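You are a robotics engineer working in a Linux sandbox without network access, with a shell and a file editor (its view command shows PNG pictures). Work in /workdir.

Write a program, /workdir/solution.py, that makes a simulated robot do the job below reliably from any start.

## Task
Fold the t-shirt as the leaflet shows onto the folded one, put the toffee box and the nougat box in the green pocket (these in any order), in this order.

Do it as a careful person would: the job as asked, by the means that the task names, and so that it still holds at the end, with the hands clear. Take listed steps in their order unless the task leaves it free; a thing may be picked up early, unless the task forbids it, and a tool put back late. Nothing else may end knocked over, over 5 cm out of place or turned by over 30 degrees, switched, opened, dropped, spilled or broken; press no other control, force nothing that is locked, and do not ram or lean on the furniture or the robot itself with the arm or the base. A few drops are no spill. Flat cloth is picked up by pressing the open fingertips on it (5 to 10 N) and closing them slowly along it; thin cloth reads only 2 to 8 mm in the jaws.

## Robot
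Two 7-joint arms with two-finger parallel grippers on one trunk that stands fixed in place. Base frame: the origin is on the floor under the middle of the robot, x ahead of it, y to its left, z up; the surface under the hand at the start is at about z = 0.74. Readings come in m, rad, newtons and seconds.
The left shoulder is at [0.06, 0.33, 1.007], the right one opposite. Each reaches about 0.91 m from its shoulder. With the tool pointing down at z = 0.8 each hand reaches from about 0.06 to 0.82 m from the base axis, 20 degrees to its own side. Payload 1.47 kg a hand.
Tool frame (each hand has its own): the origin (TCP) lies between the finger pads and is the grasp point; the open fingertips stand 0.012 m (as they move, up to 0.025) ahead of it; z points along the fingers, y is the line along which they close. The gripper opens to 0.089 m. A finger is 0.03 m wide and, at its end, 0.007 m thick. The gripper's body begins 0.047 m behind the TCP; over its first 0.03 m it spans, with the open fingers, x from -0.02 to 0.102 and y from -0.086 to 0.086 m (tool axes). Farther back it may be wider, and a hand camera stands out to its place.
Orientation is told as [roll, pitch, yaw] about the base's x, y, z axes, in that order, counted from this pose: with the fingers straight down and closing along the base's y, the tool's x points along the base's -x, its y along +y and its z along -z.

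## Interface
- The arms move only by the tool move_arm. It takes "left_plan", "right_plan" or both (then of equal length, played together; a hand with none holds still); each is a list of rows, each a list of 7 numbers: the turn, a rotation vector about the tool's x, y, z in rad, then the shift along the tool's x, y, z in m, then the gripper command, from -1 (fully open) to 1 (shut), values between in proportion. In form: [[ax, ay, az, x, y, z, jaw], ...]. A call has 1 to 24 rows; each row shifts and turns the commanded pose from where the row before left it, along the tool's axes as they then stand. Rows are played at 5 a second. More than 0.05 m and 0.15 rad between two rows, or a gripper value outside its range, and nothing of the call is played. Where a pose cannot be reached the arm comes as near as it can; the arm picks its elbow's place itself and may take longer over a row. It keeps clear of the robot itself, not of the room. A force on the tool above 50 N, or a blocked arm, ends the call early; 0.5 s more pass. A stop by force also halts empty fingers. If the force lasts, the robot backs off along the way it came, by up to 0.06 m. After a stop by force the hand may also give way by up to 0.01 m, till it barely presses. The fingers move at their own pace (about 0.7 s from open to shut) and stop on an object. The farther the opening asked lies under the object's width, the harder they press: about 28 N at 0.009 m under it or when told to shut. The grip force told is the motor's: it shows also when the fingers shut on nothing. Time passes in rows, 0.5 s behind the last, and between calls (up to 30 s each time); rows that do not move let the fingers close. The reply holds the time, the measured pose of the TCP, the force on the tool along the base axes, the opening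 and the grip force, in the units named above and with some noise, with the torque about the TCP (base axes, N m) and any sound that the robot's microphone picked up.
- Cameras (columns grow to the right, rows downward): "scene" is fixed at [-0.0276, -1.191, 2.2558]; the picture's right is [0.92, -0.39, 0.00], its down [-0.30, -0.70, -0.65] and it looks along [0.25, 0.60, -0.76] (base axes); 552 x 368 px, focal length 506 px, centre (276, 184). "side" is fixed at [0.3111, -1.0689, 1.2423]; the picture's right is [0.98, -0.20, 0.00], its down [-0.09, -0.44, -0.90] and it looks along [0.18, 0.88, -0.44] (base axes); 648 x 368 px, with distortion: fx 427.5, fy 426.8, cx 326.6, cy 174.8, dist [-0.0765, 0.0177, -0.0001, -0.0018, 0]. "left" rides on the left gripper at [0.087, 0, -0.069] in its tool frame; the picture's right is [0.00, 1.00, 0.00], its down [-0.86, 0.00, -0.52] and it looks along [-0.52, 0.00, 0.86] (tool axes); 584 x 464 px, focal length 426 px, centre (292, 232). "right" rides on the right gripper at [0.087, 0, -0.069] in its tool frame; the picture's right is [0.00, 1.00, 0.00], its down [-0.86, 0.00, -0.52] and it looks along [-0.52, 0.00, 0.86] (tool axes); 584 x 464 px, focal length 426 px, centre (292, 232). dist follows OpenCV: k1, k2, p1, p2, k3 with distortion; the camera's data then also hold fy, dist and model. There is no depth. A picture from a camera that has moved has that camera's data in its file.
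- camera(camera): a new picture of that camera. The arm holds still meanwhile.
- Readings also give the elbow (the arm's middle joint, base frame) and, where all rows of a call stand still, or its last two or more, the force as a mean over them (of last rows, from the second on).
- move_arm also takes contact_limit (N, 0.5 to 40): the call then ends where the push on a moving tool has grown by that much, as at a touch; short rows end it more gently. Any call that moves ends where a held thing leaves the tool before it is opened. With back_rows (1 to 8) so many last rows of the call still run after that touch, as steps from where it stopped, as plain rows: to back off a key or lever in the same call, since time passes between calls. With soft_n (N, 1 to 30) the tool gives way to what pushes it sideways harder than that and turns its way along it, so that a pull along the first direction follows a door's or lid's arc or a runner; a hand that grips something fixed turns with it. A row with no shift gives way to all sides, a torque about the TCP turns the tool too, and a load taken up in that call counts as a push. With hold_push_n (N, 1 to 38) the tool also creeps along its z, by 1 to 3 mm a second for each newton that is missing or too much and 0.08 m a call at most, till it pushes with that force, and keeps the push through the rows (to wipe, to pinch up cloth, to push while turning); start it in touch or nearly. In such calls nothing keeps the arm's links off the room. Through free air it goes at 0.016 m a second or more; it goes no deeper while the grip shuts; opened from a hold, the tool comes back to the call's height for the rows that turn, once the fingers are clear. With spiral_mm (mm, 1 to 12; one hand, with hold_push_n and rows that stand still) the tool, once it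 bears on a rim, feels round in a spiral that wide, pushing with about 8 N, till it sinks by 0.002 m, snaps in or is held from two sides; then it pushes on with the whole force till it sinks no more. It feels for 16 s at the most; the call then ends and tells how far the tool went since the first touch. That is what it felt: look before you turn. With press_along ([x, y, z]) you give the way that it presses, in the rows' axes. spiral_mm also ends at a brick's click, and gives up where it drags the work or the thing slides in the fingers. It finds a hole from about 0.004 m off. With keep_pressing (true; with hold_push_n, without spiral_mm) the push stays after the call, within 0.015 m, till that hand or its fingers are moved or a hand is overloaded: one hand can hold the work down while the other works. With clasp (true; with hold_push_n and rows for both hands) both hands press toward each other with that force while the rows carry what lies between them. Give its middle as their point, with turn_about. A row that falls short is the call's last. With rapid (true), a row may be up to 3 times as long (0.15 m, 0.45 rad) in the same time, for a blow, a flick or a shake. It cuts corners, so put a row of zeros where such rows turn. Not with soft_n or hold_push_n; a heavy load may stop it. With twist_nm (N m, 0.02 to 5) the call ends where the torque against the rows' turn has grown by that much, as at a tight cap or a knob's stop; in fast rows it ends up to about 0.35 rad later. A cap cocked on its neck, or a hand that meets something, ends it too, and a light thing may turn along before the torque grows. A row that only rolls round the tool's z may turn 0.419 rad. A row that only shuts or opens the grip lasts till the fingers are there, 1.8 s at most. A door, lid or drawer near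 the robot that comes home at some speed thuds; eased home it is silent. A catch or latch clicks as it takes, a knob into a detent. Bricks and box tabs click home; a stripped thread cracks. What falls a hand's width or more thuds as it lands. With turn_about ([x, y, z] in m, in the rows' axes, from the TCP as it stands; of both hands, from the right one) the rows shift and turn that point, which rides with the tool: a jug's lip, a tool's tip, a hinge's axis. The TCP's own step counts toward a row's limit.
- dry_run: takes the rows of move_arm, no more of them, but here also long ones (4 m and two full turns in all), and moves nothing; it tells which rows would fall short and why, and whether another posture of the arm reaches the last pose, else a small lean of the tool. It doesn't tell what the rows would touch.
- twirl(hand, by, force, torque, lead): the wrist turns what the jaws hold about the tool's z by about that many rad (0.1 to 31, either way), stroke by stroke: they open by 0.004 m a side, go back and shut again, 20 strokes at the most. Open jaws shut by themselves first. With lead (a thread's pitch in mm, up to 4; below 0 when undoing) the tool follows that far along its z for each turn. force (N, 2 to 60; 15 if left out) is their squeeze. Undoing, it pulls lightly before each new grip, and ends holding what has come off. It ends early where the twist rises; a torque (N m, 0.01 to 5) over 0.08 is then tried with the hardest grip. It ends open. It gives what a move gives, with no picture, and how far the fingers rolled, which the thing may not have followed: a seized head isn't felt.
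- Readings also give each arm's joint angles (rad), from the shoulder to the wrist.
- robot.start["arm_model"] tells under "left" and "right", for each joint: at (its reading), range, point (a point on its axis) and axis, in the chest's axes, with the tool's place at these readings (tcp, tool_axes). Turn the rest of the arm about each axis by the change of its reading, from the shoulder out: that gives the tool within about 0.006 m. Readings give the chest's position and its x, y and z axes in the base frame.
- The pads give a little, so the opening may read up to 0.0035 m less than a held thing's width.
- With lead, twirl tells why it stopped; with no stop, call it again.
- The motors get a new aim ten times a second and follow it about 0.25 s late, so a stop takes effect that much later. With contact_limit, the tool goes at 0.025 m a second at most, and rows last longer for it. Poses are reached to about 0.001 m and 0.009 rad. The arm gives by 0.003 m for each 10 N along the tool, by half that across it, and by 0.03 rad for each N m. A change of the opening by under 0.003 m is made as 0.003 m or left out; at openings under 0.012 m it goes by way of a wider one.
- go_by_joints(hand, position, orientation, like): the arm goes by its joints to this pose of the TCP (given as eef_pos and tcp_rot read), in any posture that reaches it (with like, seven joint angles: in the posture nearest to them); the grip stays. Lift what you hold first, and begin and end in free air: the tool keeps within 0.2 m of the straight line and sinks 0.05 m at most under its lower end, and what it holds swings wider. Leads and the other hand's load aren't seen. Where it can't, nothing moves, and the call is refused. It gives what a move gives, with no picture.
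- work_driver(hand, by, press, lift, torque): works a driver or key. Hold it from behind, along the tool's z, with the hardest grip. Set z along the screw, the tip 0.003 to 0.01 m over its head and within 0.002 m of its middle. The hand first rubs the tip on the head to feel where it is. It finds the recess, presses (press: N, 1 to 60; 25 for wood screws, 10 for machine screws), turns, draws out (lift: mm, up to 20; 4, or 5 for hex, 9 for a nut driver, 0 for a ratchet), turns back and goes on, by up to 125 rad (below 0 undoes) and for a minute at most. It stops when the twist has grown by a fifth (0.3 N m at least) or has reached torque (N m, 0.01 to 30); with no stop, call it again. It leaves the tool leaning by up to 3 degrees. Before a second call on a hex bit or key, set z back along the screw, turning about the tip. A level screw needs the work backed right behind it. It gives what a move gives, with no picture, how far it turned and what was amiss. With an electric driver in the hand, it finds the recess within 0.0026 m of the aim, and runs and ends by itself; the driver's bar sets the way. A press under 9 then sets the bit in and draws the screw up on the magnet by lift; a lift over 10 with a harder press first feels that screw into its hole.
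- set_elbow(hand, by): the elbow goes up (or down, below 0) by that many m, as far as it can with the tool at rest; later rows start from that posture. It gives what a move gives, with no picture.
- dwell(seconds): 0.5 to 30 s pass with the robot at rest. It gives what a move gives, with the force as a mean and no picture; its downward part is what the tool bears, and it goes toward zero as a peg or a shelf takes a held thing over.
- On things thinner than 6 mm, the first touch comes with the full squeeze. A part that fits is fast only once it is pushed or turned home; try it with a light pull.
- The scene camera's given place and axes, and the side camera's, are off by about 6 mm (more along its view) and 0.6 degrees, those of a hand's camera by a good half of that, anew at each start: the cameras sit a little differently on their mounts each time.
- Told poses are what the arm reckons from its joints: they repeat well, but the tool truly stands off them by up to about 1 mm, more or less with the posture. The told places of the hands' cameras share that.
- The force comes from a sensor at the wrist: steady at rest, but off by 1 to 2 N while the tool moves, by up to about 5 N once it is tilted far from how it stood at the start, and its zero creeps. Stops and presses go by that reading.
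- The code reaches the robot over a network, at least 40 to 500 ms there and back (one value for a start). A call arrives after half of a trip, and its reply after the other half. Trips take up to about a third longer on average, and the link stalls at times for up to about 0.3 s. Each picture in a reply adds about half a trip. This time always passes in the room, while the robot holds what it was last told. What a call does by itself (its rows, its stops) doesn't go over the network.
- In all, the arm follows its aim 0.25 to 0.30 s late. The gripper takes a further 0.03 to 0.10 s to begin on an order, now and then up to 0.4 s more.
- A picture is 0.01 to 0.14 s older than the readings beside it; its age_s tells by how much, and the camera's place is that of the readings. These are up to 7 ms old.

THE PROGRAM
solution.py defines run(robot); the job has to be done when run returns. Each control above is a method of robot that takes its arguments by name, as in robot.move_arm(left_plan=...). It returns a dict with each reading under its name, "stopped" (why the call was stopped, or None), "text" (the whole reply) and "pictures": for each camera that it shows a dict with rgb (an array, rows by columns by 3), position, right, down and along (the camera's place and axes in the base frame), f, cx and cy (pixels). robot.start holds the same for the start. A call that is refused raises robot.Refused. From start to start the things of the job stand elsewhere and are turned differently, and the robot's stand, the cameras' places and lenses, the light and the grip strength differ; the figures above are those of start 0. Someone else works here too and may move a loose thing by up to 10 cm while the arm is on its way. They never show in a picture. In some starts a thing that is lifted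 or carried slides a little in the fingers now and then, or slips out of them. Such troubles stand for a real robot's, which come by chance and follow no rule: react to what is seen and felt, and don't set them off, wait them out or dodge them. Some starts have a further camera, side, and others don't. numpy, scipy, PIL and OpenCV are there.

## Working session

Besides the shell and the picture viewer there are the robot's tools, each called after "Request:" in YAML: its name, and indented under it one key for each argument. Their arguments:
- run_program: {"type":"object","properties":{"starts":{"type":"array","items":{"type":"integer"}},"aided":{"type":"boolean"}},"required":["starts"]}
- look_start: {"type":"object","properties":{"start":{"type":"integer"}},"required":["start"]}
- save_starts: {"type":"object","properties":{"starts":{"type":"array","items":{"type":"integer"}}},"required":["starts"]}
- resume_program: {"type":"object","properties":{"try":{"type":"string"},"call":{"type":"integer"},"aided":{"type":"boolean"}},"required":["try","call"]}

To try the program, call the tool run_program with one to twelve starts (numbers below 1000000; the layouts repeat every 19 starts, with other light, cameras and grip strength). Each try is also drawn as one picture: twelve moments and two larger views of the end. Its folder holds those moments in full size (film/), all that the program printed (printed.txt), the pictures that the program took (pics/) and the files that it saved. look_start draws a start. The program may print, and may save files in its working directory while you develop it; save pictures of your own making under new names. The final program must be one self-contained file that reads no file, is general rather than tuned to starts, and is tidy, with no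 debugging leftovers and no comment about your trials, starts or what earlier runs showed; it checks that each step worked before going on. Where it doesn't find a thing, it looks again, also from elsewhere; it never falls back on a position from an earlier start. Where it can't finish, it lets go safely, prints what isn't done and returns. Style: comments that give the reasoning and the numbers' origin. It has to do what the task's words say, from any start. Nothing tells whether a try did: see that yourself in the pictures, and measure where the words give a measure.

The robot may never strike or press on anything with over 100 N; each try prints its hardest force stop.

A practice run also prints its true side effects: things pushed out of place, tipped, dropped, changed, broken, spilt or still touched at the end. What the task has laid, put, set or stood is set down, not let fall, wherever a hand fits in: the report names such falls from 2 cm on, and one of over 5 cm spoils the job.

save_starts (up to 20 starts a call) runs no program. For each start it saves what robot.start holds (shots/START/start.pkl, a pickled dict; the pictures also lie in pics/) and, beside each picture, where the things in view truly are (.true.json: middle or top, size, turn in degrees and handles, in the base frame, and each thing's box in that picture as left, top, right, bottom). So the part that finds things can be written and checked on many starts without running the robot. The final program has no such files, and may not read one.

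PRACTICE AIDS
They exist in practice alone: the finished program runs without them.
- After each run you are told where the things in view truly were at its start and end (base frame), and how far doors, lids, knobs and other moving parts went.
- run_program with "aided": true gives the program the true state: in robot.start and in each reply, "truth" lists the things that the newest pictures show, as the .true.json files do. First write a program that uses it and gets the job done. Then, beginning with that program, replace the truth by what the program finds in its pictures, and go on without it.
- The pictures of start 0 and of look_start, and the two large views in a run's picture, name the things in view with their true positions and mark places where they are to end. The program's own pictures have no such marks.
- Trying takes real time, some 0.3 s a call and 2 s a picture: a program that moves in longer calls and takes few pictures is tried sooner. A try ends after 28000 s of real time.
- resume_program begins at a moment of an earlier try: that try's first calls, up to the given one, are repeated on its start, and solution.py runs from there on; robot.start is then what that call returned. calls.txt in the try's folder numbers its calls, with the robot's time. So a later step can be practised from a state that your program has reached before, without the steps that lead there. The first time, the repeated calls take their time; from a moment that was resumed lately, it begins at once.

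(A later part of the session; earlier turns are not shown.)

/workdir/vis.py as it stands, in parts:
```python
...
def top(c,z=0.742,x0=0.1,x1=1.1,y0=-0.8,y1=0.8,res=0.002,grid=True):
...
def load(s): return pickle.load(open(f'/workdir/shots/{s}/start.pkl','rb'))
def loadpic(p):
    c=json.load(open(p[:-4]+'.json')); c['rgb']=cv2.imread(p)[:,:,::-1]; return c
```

View /workdir/v/a.png

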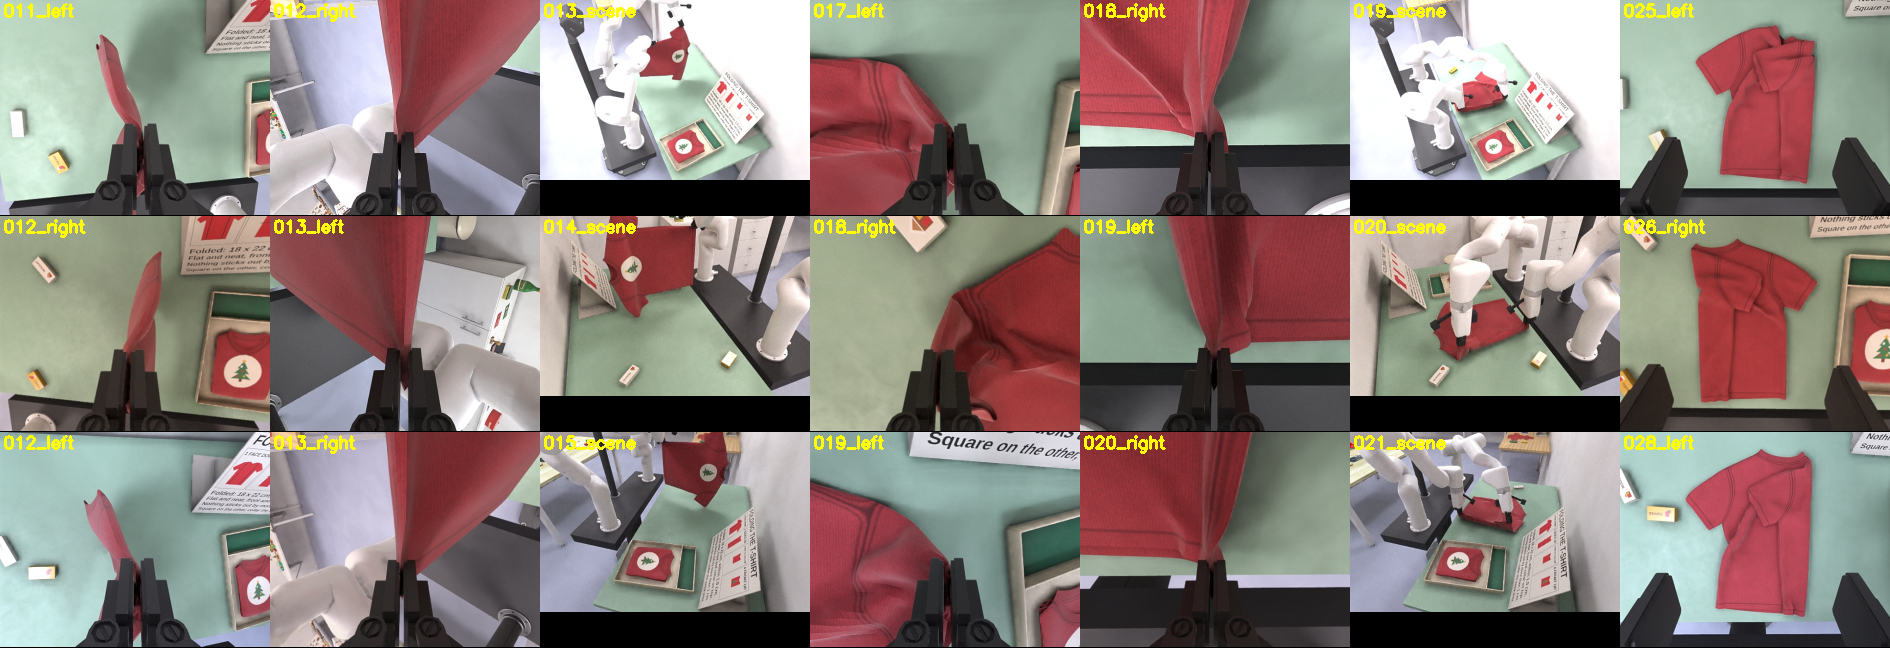

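```bash
cd /workdir && ls && cat lib1.py && cat e6.py && cat vis.py mont.py
```

```text
e1.py
e2.py
e3.py
e4.py
e5.py
e6.py
lib0.py
lib1.py
mont.py
pics
runs
shots
solution.py
start0
v
vis.py
import numpy as np, cv2, time
from scipy.spatial.transform import Rotation as Rot
HANDS=('left','right'); SG={'left':1,'right':-1}
DOWN=np.diag([-1.,1.,-1.])
def log(*a):
    with open('log.txt','a') as f: print(*a,file=f)
def rot(yaw=0.,lean=(0,0)):
    v=np.radians(np.array([lean[1],-lean[0],0.]))
    return Rot.from_rotvec(v).as_matrix()@Rot.from_euler('z',yaw,degrees=True).as_matrix()@DOWN
def jaw(w): return float(np.clip(1-2*w/0.089,-1,1))
class Key(dict):
    def __init__(s,d,n): super().__init__(d); s.n=n
class Rig:
    def __init__(s,robot):
        s.robot=robot; s.r=robot.start
        s.w={h:(s.r[h+'_finger_gap'] if s.r[h+'_gripper_force']<2 else 0.) for h in HANDS}
        s.cmd={h:s.meas(h) for h in HANDS}
    def meas(s,h):
        return np.array(s.r[h+'_eef_pos']), Rot.from_euler('xyz',s.r[h+'_tcp_rot']).as_matrix()@DOWN
    def pose(s,h): return s.cmd[h]
    def rows(s,h,way):
        p,R=s.cmd[h]; out=[]
        for q,Q,w in way:
            out.append([*Rot.from_matrix(R.T@Q).as_rotvec(),*(R.T@(q-p)),jaw(w)]); p,R=q,Q
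        return [[float(x) for x in r] for r in out]
    def show(s,tag,hs=HANDS):
        r=s.r
        for h in hs:
            log(tag,h[0],'t',r['time'],r[h+'_eef_pos'],'err',np.round((s.meas(h)[0]-s.cmd[h][0])*1000,1),'F',r[h+'_force'],'gap',r[h+'_finger_gap'],r[h+'_gripper_force'],'clear %.3f'%clearance(s),(r['stopped'] or '')[:90])
        extra=[l for l in r['text'].split('\n') if not l.startswith(('time','left','right','chest','stop'))]
        if extra: log('   TEXT',extra)
    def play(s,ways,tag='',**kw):
        n=len(next(iter(ways.values())))
        for i in range(0,n,24):
            s.r=s.robot.move_arm(**{h+'_plan':s.rows(h,w[i:i+24]) for h,w in ways.items()},**kw)
            for h,w in ways.items():
                p,R,s.w[h]=w[i:i+24][-1]; s.cmd[h]=(p,R)
            s.show(tag,ways)
            for h in ways:
                p,R=s.cmd[h]; m,M=s.meas(h); F=np.array(s.r[h+'_force'])
                if s.r['stopped']: s.cmd[h]=(m,M)
                elif 'hold_push_n' in kw: s.cmd[h]=(p+R[:,2]*((m-p)@R[:,2]-0.0003*F@R[:,2]),R)
                elif np.linalg.norm(F)<2.5 and np.linalg.norm(m-p)>.002: s.cmd[h]=(m,R)
            if s.r['stopped']: break
        return s.r
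    def ways(s,keys,step=0.048,turn=0.145):
        hs=list(keys[0]); cur={h:(*s.cmd[h],s.w[h]) for h in hs}; ways={h:[] for h in hs}
        for k in keys:
            nxt={h:tuple(c if v is None else v for c,v in zip(cur[h],k[h])) for h in hs}
            rv={h:Rot.from_matrix(nxt[h][1]@cur[h][1].T).as_rotvec() for h in hs}
            n=max(1,*[int(np.ceil(max(np.linalg.norm(np.array(nxt[h][0])-cur[h][0])/step,np.linalg.norm(rv[h])/turn))) for h in hs],getattr(k,'n',1))
            for i in range(1,n+1):
                t=i/n
                for h in hs:
                    w=cur[h][2]*(1-t)+nxt[h][2]*t
                    if 0<w<.013: w=nxt[h][2] if nxt[h][2]>0 else 0
                    ways[h].append((np.array(cur[h][0])*(1-t)+np.array(nxt[h][0])*t,Rot.from_rotvec(rv[h]*t).as_matrix()@cur[h][1],w))
            cur=nxt
        return ways
    def path(s,keys,step=0.048,turn=0.145,tag='',**kw):
        return s.play(s.ways(keys,step,turn),tag,**kw)
    def go(s,n=1,step=0.048,tag='',kw={},**k):
        return s.path([Key(k,n)],step=step,tag=tag,**kw)
    def pic(s,*cams):
        out=[]
        for c in cams:
            r=s.robot.camera(camera=c); out.append(r['pictures'][c]); s.truth=r.get('truth')
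        return out
    def gap(s,h): return s.r[h+'_finger_gap']
def truth(r,name):
    return next((t for t in r.get('truth',[]) if t['name']==name),None)
def tr(g,tag=''):
    t=truth({'truth':g.truth},'red t-shirt'); log('TRUTH',tag,t and {k:v for k,v in t.items() if k not in('name','corners','box')}); return t
def pinch(g,pts,force=6,z=.768,rate=.005,up=.80):
    g.path([{h:([*p,up],R,w) for h,(p,R,w) in pts.items()},{h:([*p,z+.012],R,w) for h,(p,R,w) in pts.items()},{h:([*p,z],R,w) for h,(p,R,w) in pts.items()}],tag='above')
    g.go(n=2,tag='press',kw=dict(hold_push_n=force),**{h:(None,None,w) for h,(p,R,w) in pts.items()})
    n=int(max(np.ceil((w-.014)/rate) for p,R,w in pts.values()))
    g.path([Key({h:(None,None,.014) for h in pts},n),{h:(None,None,0) for h in pts}],tag='close',hold_push_n=force)
def arc(h,a,b,yaw,lean,hgt=.42,z0=.767,z1=.775,n=10):
    a=np.array(a,float);b=np.array(b,float);d=b-a;L=np.linalg.norm(d);u=d/L
    ks=[]
    for t in np.linspace(0,1,n+1)[1:]:
        s=(1-np.cos(np.pi*t))/2
        R=rot(yaw,-u*lean*s); tip=np.array([*(a+d*s),z0+(z1-z0)*s+hgt*L*np.sin(np.pi*t)-.025])
        ks.append({h:(tip-.025*R[:,2],R,0)})
    return ks
def letgo(g,h,u,w=.02):
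    p,R=g.pose(h); u=np.array([*u,0.])
    g.path([{h:(p,R,w)},{h:(p+u*.015+[0,0,.008],R,w)},{h:(p+u*.03+[0,0,.07],R,w)}],tag='letgo')

MODEL={}
def links(h,q):
    m=MODEL[h]; R=np.eye(3); t=np.zeros(3); P=[]
    for a,p,ax,qq in zip(m['at'],m['point'],m['axis'],q):
        p=np.array(p); P.append(R@p+t); ax=np.array(ax); ax=ax/np.linalg.norm(ax)
        Q=Rot.from_rotvec(ax*(qq-a)).as_matrix(); t=R@(p-Q@p)+t; R=R@Q
    P.append(R@np.array(m['tcp'])+t)
    return np.array(P)+[0,0,1.007]
def blobs(g,h):
    P=links(h,g.r[h+'_joint angles']); p,R=g.meas(h); out=[]
    ch=[P[0]-[0,0,.26],P[0],P[2],P[3],P[4],p-.247*R[:,2],p-.08*R[:,2]]
    for a,b in zip(ch,ch[1:]): out+=[[*(a+(b-a)*t),.055] for t in np.linspace(0,1,8)]
    out+=[[*(p+R@v),.025] for v in ([.087,0,-.069],[0,.05,-.05],[0,-.05,-.05],[0,0,0])]
    return np.array(out)
def clearance(g):
    if not MODEL:
        if 'arm_model' not in g.robot.start: return -1
        MODEL.update(g.robot.start['arm_model'])
    A,B=blobs(g,'left'),blobs(g,'right')
    return (np.linalg.norm(A[:,None,:3]-B[None,:,:3],axis=2)-A[:,None,3]-B[None,:,3]).min()
def need_lean(h,tip,yaw,lean,limit=.63):
    """adds lean away from the shoulder till the wrist is within reach"""
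    S=np.array([.06,.33*SG[h],1.007]); d=(tip-S)[:2]; d/=np.linalg.norm(d)
    for extra in range(0,61,2):
        R=rot(yaw,np.array(lean)+extra*d); z=R[:,2]; W=tip-.272*z-S
        rad=np.linalg.norm(W-(W@z)*z)-.076
        if np.hypot(rad,W@z)<limit: break
    return R
def at(h,tip,yaw,lean=(0,0),w=0):
    tip=np.array(tip,float); R=need_lean(h,tip,yaw,lean); return (tip-.025*R[:,2],R,w)
def look(g,h,x,y,z=1.15,lean=24):
    o='left' if h=='right' else 'right'
    g.go(**{o:([.33,SG[o]*.42,1.0],rot(180),.04)})
    g.go(**{h:at(h,[x,y,z],180,(lean,0),.089)}); g.pic(h); return tr(g)
def run(robot):
    g=Rig(robot); t0=time.time()
    t=truth(g.r,'red t-shirt'); c=np.array(t['own_corners']); x0=c[0,0]; yc=c[:2,1].mean()
    s=1 if yc<0 else -1; far,near=('left','right') if s>0 else ('right','left')
    g.path([dict(left=([.35,.3,.95],rot(a),.035),right=([.35,-.35,.95],rot(-a),.035)) for a in (90,180)],tag='turn')
    w=.038; bite={far:.030,near:.029}; X={far:x0+.342,near:x0+.013}; E={far:.2525,near:.1665}
    g.go(**{far:([X[far],yc+s*.24,.85],None,w),near:([X[near]+.03,yc+s*.0,.85],None,w)})
    pinch(g,{h:([X[h],yc+s*(E[h]-bite[h]+w/2)],rot(180),w) for h in HANDS})
    g.pic(far,near)
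    Q={h:E[h]-bite[h] for h in HANDS}; Z=.744
    def sheet(yl,q0,th,dx=0,ln=0,lf=0):
        """held side points toward +s at th=0"""
        k={}
        for h in HANDS:
            r=max(Q[h]-q0,0); y=yl+s*(r*np.cos(np.radians(th))+min(Q[h]-q0,0))
            k[h]=at(h,[X[h]+dx,y,Z+r*np.sin(np.radians(th))],180,(0,s*(ln if h==near else lf)))
        return k
    y2=yc
    g.path([sheet(yc+s*.145,.13,50),sheet(yc+s*.09,.05,70,ln=15),sheet(yc+s*.09,-.1,90,.02,30),sheet(yc+s*.12,-.28,90,.03,45)],tag='lift',step=.04)
    g.pic(far,near,'scene')
    g.path([sheet(y2+s*.27,-.28,90,0,55)],tag='over',step=.03)
    g.path([sheet(y2+s*.27,-.25,92,0,55),sheet(y2+s*.20,-.19,100,0,45),sheet(y2+s*.08,-.08,108,0,25),sheet(y2-s*.0,.0,120,0,0),sheet(y2-s*.06,.06,145,0,0)],tag='lay',step=.03)
    g.pic(far,near,'scene'); tr(g)
    fl=.088
    g.path([sheet(y2-s*fl,fl,th) for th in (140,120,100,80,60,40,20,9)],tag='fold',step=.03)
    g.path([{h:(None,None,.03) for h in HANDS},{h:(g.pose(h)[0]+[0,0,.08],None,.03) for h in HANDS}],tag='open')
    look(g,far,x0+.24,yc+s*.05)
    print(time.time()-t0)
import numpy as np, cv2, pickle, json, glob
def project(c,P):
    P=np.asarray(P,float)-np.asarray(c['position'])
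    z=P@np.asarray(c['along']); x=P@np.asarray(c['right'])/z; y=P@np.asarray(c['down'])/z
    if 'dist' in c:
        k1,k2,p1,p2,k3=c['dist']; r2=x*x+y*y; g=1+k1*r2+k2*r2*r2+k3*r2**3
        x,y=x*g+2*p1*x*y+p2*(r2+2*x*x), y*g+p1*(r2+2*y*y)+2*p2*x*y
    u=c['f']*x+c['cx']; v=c.get('fy',c['f'])*y+c['cy']
    u=np.where(z>0.01,u,-1e4)
    return u,v
def top(c,z=0.742,x0=0.1,x1=1.1,y0=-0.8,y1=0.8,res=0.002,grid=True):
    xs=np.arange(x1,x0,-res); ys=np.arange(y1,y0,-res)
    X,Y=np.meshgrid(xs,ys,indexing='ij')
    u,v=project(c,np.stack([X,Y,X*0+z],-1))
    im=cv2.remap(np.ascontiguousarray(c['rgb'][:,:,::-1]),(u-.5).astype(np.float32),(v-.5).astype(np.float32),cv2.INTER_LINEAR)
    if grid:
        for x in np.arange(np.ceil(x0*10)/10,x1,.1):
            r=int(round((x1-x)/res)); im[r:r+1,::4]=(255,255,0); cv2.putText(im,f'{x:.1f}',(0,r),0,.4,(255,0,0))
        for y in np.arange(np.ceil(y0*10)/10,y1,.1):
            r=int(round((y1-y)/res)); im[::4,r:r+1]=(255,255,0); cv2.putText(im,f'{y:.1f}',(r,10),0,.4,(255,0,0))
    return im
def load(s): return pickle.load(open(f'/workdir/shots/{s}/start.pkl','rb'))
def loadpic(p):
    c=json.load(open(p[:-4]+'.json')); c['rgb']=cv2.imread(p)[:,:,::-1]; return c
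import sys,cv2,glob,numpy as np,os
def mont(fs,out,cols=3,w=540):
    ims=[]
    for f in fs:
        im=cv2.imread(f) if isinstance(f,str) else f
        h=int(w*.8); s=min(w/im.shape[1],h/im.shape[0]); im=cv2.resize(im,None,fx=s,fy=s,interpolation=cv2.INTER_AREA if s<1 else cv2.INTER_CUBIC)
        c=np.zeros((h,w,3),np.uint8); c[:im.shape[0],:im.shape[1]]=im[:h,:w]
        if isinstance(f,str): cv2.putText(c,os.path.basename(f)[:-4],(3,16),0,.55,(0,255,255),2)
        ims.append(c)
    while len(ims)%cols: ims.append(ims[0]*0)
    cv2.imwrite(out,np.vstack([np.hstack(ims[i:i+cols]) for i in range(0,len(ims),cols)]))
if __name__=='__main__':
    d=sorted(glob.glob('/workdir/runs/'+sys.argv[1]+'*'))[-1]
    pats=sys.argv[4:] or ['*']
    fs=[f for p in pats for f in sorted(glob.glob(d+'/pics/'+p+'.png')) if not os.path.basename(f).startswith('000')]
    mont(fs,'/workdir/v/a.png',int(sys.argv[2]),int(sys.argv[3]))
```

```bash
cd /workdir && ls runs && ls runs/007_start0 runs/007_start0/pics runs/007_start0/film && cat runs/007_start0/log.txt | head -80
```

```text
002_start0
003_start0
004_start0
004_start14
005_start0
005_start10
005_start14
005_start6
006_start0
006_start10
006_start12
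006_start14
006_start5
006_start6
007_start0
007_start1
007_start12
007_start14
runs/007_start0:
calls.txt
film
film.png
log.txt
pics
printed.txt
solution.py

runs/007_start0/film:
00_0s.png
01_7s.png
02_7s.png
03_17s.png
04_22s.png
05_22s.png
06_30s.png
07_30s.png
08_30s.png
09_35s.png
10_35s.png
11_40s.png

runs/007_start0/pics:
000_left.json
000_left.png
000_right.json
000_right.png
000_scene.json
000_scene.png
000_side.json
000_side.png
008_left.json
008_left.png
009_right.json
009_right.png
011_left.json
011_left.png
012_right.json
012_right.png
013_scene.json
013_scene.png
017_left.json
017_left.png
018_right.json
018_right.png
019_scene.json
019_scene.png
025_left.json
025_left.png
turn l t 5.0 [0.3504, 0.2997, 0.9502] err [ 0.4 -0.3  0.2] F [0.4, -0.2, 0.0] gap 0.0348 0.1 clear 0.500 
turn r t 5.0 [0.35, -0.3506, 0.9507] err [ 0.  -0.6  0.7] F [0.0, 0.4, 0.0] gap 0.0343 0.0 clear 0.500 
 l t 7.2 [0.5617, 0.2102, 0.85] err [ 0.7 -0.3  0. ] F [0.1, -0.2, 0.4] gap 0.0377 0.0 clear 0.196 
 r t 7.2 [0.261, -0.0299, 0.8496] err [-1.  -0.4 -0.4] F [0.1, 0.3, 0.1] gap 0.0377 0.0 clear 0.196 
above l t 8.9 [0.5613, 0.2124, 0.7678] err [ 0.3  0.4 -0.2] F [-0.2, -0.3, 0.1] gap 0.0377 0.0 clear 0.101 
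above r t 8.9 [0.2312, 0.1273, 0.7681] err [-0.8  0.3  0.1] F [0.2, -0.1, 0.5] gap 0.0377 0.2 clear 0.101 
press l t 9.9 [0.5617, 0.2116, 0.7654] err [ 0.7 -0.4 -2.6] F [-1.0, 0.0, 5.1] gap 0.0379 0.6 clear 0.101 
press r t 9.9 [0.2316, 0.1275, 0.767] err [-0.4  0.5 -1. ] F [-0.4, -1.4, 7.0] gap 0.0379 1.2 clear 0.101 
close l t 17.5 [0.5628, 0.211, 0.7661] err [ 1.8 -1.   2.2] F [-1.7, -1.2, 7.2] gap 0.0048 4.3 clear 0.101 
close r t 17.5 [0.2321, 0.1271, 0.7675] err [0.1 0.1 2.6] F [-0.3, -0.7, 5.8] gap 0.0024 27.7 clear 0.101 
lift l t 21.6 [0.5825, 0.094, 1.2696] err [-0.7 -0.  -0.4] F [0.2, 0.0, 0.0] gap 0.0043 3.5 clear 0.107 
lift r t 21.6 [0.2617, 0.0727, 1.1777] err [-0.3 -0.1 -1.5] F [0.5, 0.0, -0.4] gap 0.0024 28.1 clear 0.107 
over l t 24.0 [0.5566, 0.2416, 1.2703] err [-0.1  0.3 -0.8] F [0.3, -0.3, -0.2] gap 0.0043 3.7 clear 0.039 
over r t 24.0 [0.2311, 0.2206, 1.174] err [-0.9  0.6 -1.8] F [0.2, 0.0, -0.6] gap 0.0024 28.2 clear 0.039 
lay l t 29.5 [0.5578, -0.2185, 0.8601] err [-0.3  0.9 -1.7] F [0.1, 0.0, -0.1] gap 0.0043 4.0 clear 0.091 
lay r t 29.5 [0.2327, -0.1544, 0.8133] err [ 0.7 -1.4 -0.2] F [-0.1, 0.4, -0.1] gap 0.0024 27.5 clear 0.091 
TRUTH  {'centre': [0.446, -0.048, 0.753], 'top_z': 0.85, 'own_corners': [[0.221, -0.154, 0.789], [0.235, 0.113, 0.742], [0.557, 0.175, 0.742], [0.567, -0.22, 0.846]], 'lies_open': 0.83, 'neck': [0.594, -0.031, 0.743]}
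fold l t 33.2 [0.5614, 0.0155, 0.7887] err [ 0.4  0.2 -1.3] F [0.0, -0.1, 0.2] gap 0.0043 3.8 clear 0.150 
fold r t 33.2 [0.2329, -0.0691, 0.7774] err [ 0.9 -0.5  0.7] F [-0.1, 0.2, 0.2] gap 0.0024 27.5 clear 0.150 
open l t 34.8 [0.5613, 0.0156, 0.8693] err [ 0.3  0.3 -0.7] F [0.3, -0.5, 0.4] gap 0.0295 0.1 clear 0.143 
open r t 34.8 [0.2325, -0.069, 0.8572] err [ 0.5 -0.4  0.5] F [0.1, 0.2, -0.1] gap 0.0305 0.1 clear 0.143 
 r t 37.3 [0.3311, -0.4206, 1.0006] err [ 1.1 -0.6  0.6] F [-0.1, 0.5, -0.3] gap 0.0391 0.0 clear 0.370 
 l t 39.4 [0.4483, 0.0202, 1.1719] err [-0.5 -0.3 -0.9] F [0.3, 0.0, 0.2] gap 0.0888 0.0 clear 0.323 
TRUTH  {'centre': [0.446, -0.016, 0.748], 'top_z': 0.781, 'own_corners': [[0.222, -0.056, 0.745], [0.235, 0.113, 0.742], [0.557, 0.175, 0.742], [0.566, 0.026, 0.758]], 'lies_open': 0.67, 'neck': [0.595, -0.031, 0.743]}
```

```bash
cd /workdir && python3 -c "
import vis,mont,glob,cv2
ims=[]
for s in (0,14,12):
    f=sorted(glob.glob(f'runs/007_start{s}/pics/*.png'))[-1]
    c=vis.loadpic(f); ims.append(vis.top(c,.745,.15,.85,-.35,.35,.0012))
cv2.imwrite('v/a.png',cv2.hconcat(ims))
"
```

```text
(no output)
```

View /workdir/v/a.png

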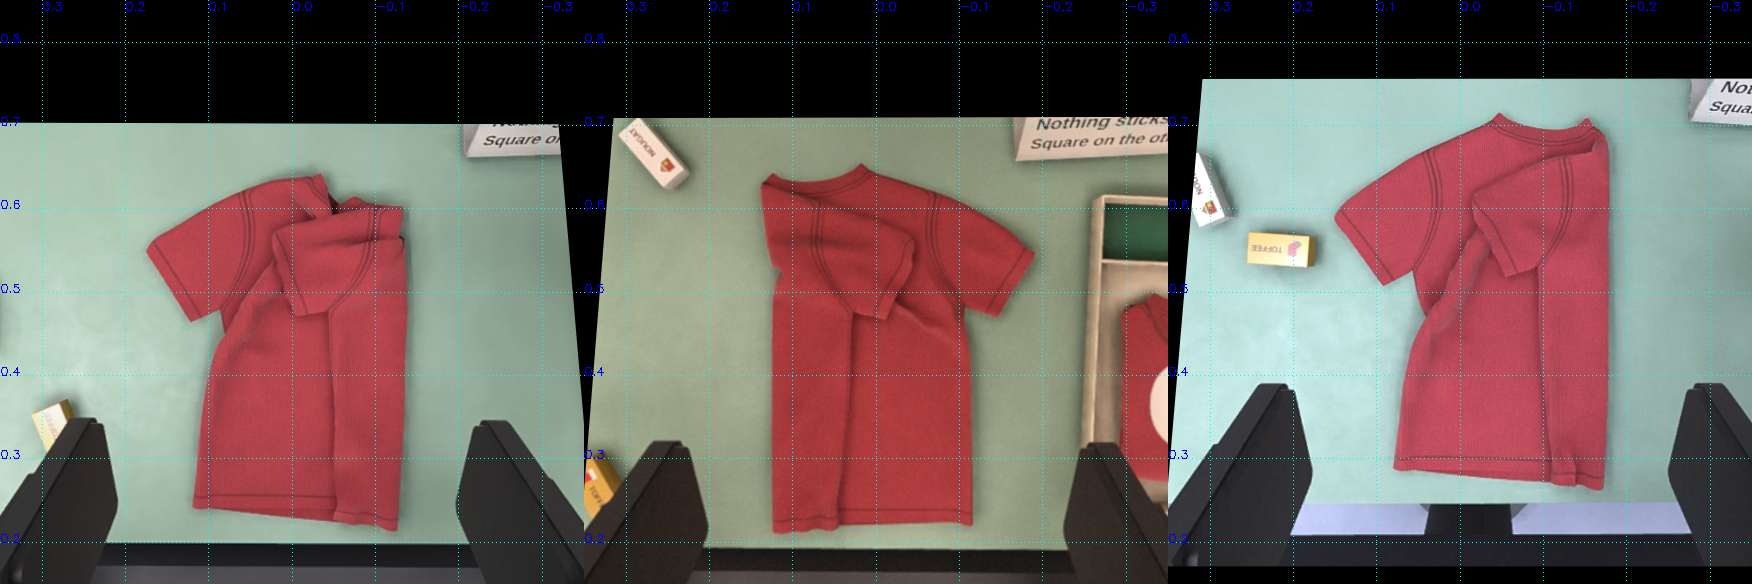

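View /workdir/runs/007_start0/film.png

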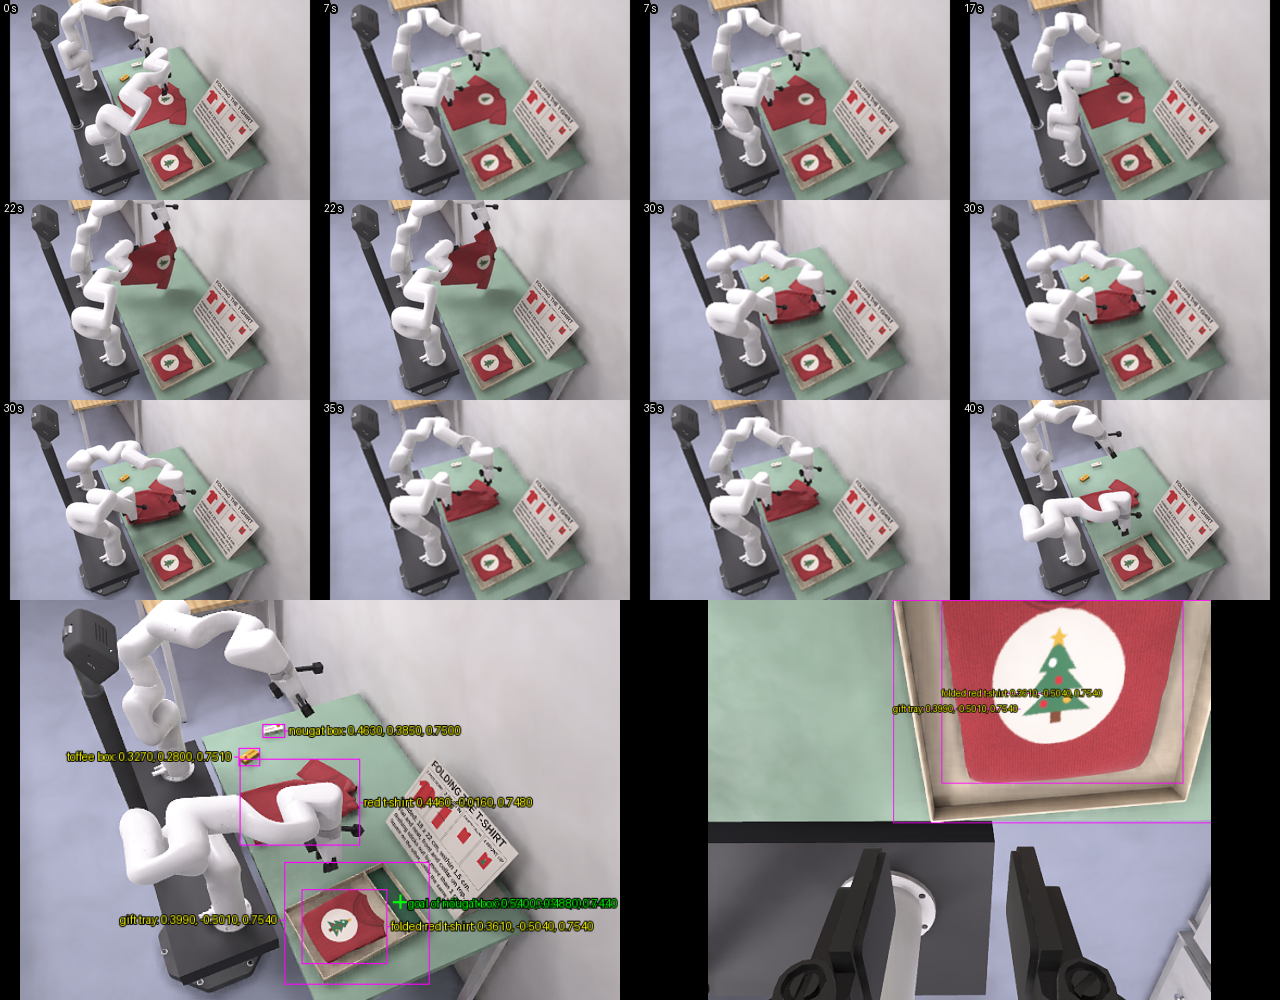

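```bash
cd /workdir && python3 -c "
import vis,numpy as np,json,glob
np.set_printoptions(precision=3,suppress=True,linewidth=200)
r=vis.load(0)
print(r.keys())
for h in ('left','right'):
    m=r['arm_model'][h]; print(h,{k:np.round(v,3).tolist() for k,v in m.items()})
print(r['text'][-900:])
for s in range(19):
    r=vis.load(s)
    print(s,np.array(r['left_eef_pos']),np.array(r['left_tcp_rot']),np.array(r['left_joint angles']),'|',np.array(r['right_eef_pos']),np.array(r['right_tcp_rot']),np.array(r['right_joint angles']))
"; cat runs/007_start1/log.txt | head -20
```

```text
dict_keys(['stopped', 'text', 'time', 'left_eef_pos', 'left_tcp_rot', 'left_force', 'left_torque', 'left_finger_gap', 'left_gripper_force', 'left_joint angles', 'left_elbow', 'right_eef_pos', 'right_tcp_rot', 'right_force', 'right_torque', 'right_finger_gap', 'right_gripper_force', 'right_joint angles', 'right_elbow', 'chest position', 'chest axes', 'pictures', 'arm_model'])
turn l t 3.6 [0.341, 0.3495, 0.9682] err [-9.  49.5 18.2] F [0.2, -0.6, -0.2] gap 0.0394 0.0 clear 0.298 
turn r t 3.6 [0.3593, -0.3243, 0.9517] err [ 9.3 25.7  1.7] F [0.3, 0.0, 0.0] gap 0.0401 0.1 clear 0.298 
 r t 5.9 [0.3033, -0.2539, 0.9286] err [-407.7 -134.4   78.6] F [0.2, -0.1, -0.1] gap 0.0354 0.1 clear 0.198 
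 l t 5.9 [0.2968, 0.3472, 0.9477] err [-115.2  226.7   97.7] F [0.4, 0.0, -0.2] gap 0.0347 0.1 clear 0.198 
above l t 7.1 [0.2618, 0.3479, 0.9346] err [-120.2  383.9  166.6] F [-0.1, 0.0, 0.6] gap 0.0377 0.1 clear 0.155 
above r t 7.1 [0.2845, -0.2156, 0.9158] err [-426.5  -94.6  147.8] F [0.0, 0.0, 0.1] gap 0.0381 0.0 clear 0.155 
press l t 8.5 [0.261, 0.3485, 0.9321] err [-0.8  0.6 -2.5] F [0.0, -0.3, 0.1] gap 0.0377 0.1 clear 0.153 
press r t 8.5 [0.2842, -0.2149, 0.9104] err [-0.3  0.7 -5.4] F [-0.2, -0.4, 0.1] gap 0.0381 0.0 clear 0.153 
close l t 10.2 [0.261, 0.3499, 0.9306] err [-0.8  2.  -1.5] F [0.1, -0.1, -0.1] gap 0.0289 0.0 clear 0.152 
close r t 10.2 [0.2841, -0.2153, 0.9032] err [-0.4  0.3 -7.2] F [-0.1, -0.1, 0.0] gap 0.0279 0.0 clear 0.152 
lift l t 13.3 [0.261, 0.35, 0.9306] err [-149.   326.9 -213.4] F [0.1, 0.0, 0.0] gap 0.0 22.8 clear 0.115 
lift r t 13.3 [0.2681, -0.182, 0.8981] err [-455.5 -180.9 -330.2] F [-0.1, -0.2, 0.2] gap 0.0 22.3 clear 0.115 Traceback (most recent call last):
  File "<string>", line 7, in <module>
    m=r['arm_model'][h]; print(h,{k:np.round(v,3).tolist() for k,v in m.items()})
                                    ~~~~~~~~^^^^^
    return _wrapfunc(a, 'round', decimals=decimals, out=out)
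    return _wrapit(obj, method, *args, **kwds)
    result = getattr(arr, method)(*args, **kwds)
numpy._core._exceptions._UFuncOutputCastingError: Cannot cast ufunc 'multiply' output from dtype('float64') to dtype('bool') with casting rule 'same_kind'
```

```bash
cd /workdir && python3 -c "
import vis,cv2,numpy as np
ims=[]
for s in range(19):
    r=vis.load(s); im=vis.top(r['pictures']['scene'],.745,.1,1.05,-.75,.7,.0036); cv2.putText(im,str(s),(20,40),0,1,(0,255,255),2); ims.append(im)
ims.append(ims[0]*0)
cv2.imwrite('v/a.png',np.vstack([np.hstack(ims[i:i+4]) for i in range(0,20,4)]))
"
```

```text
(no output)
```

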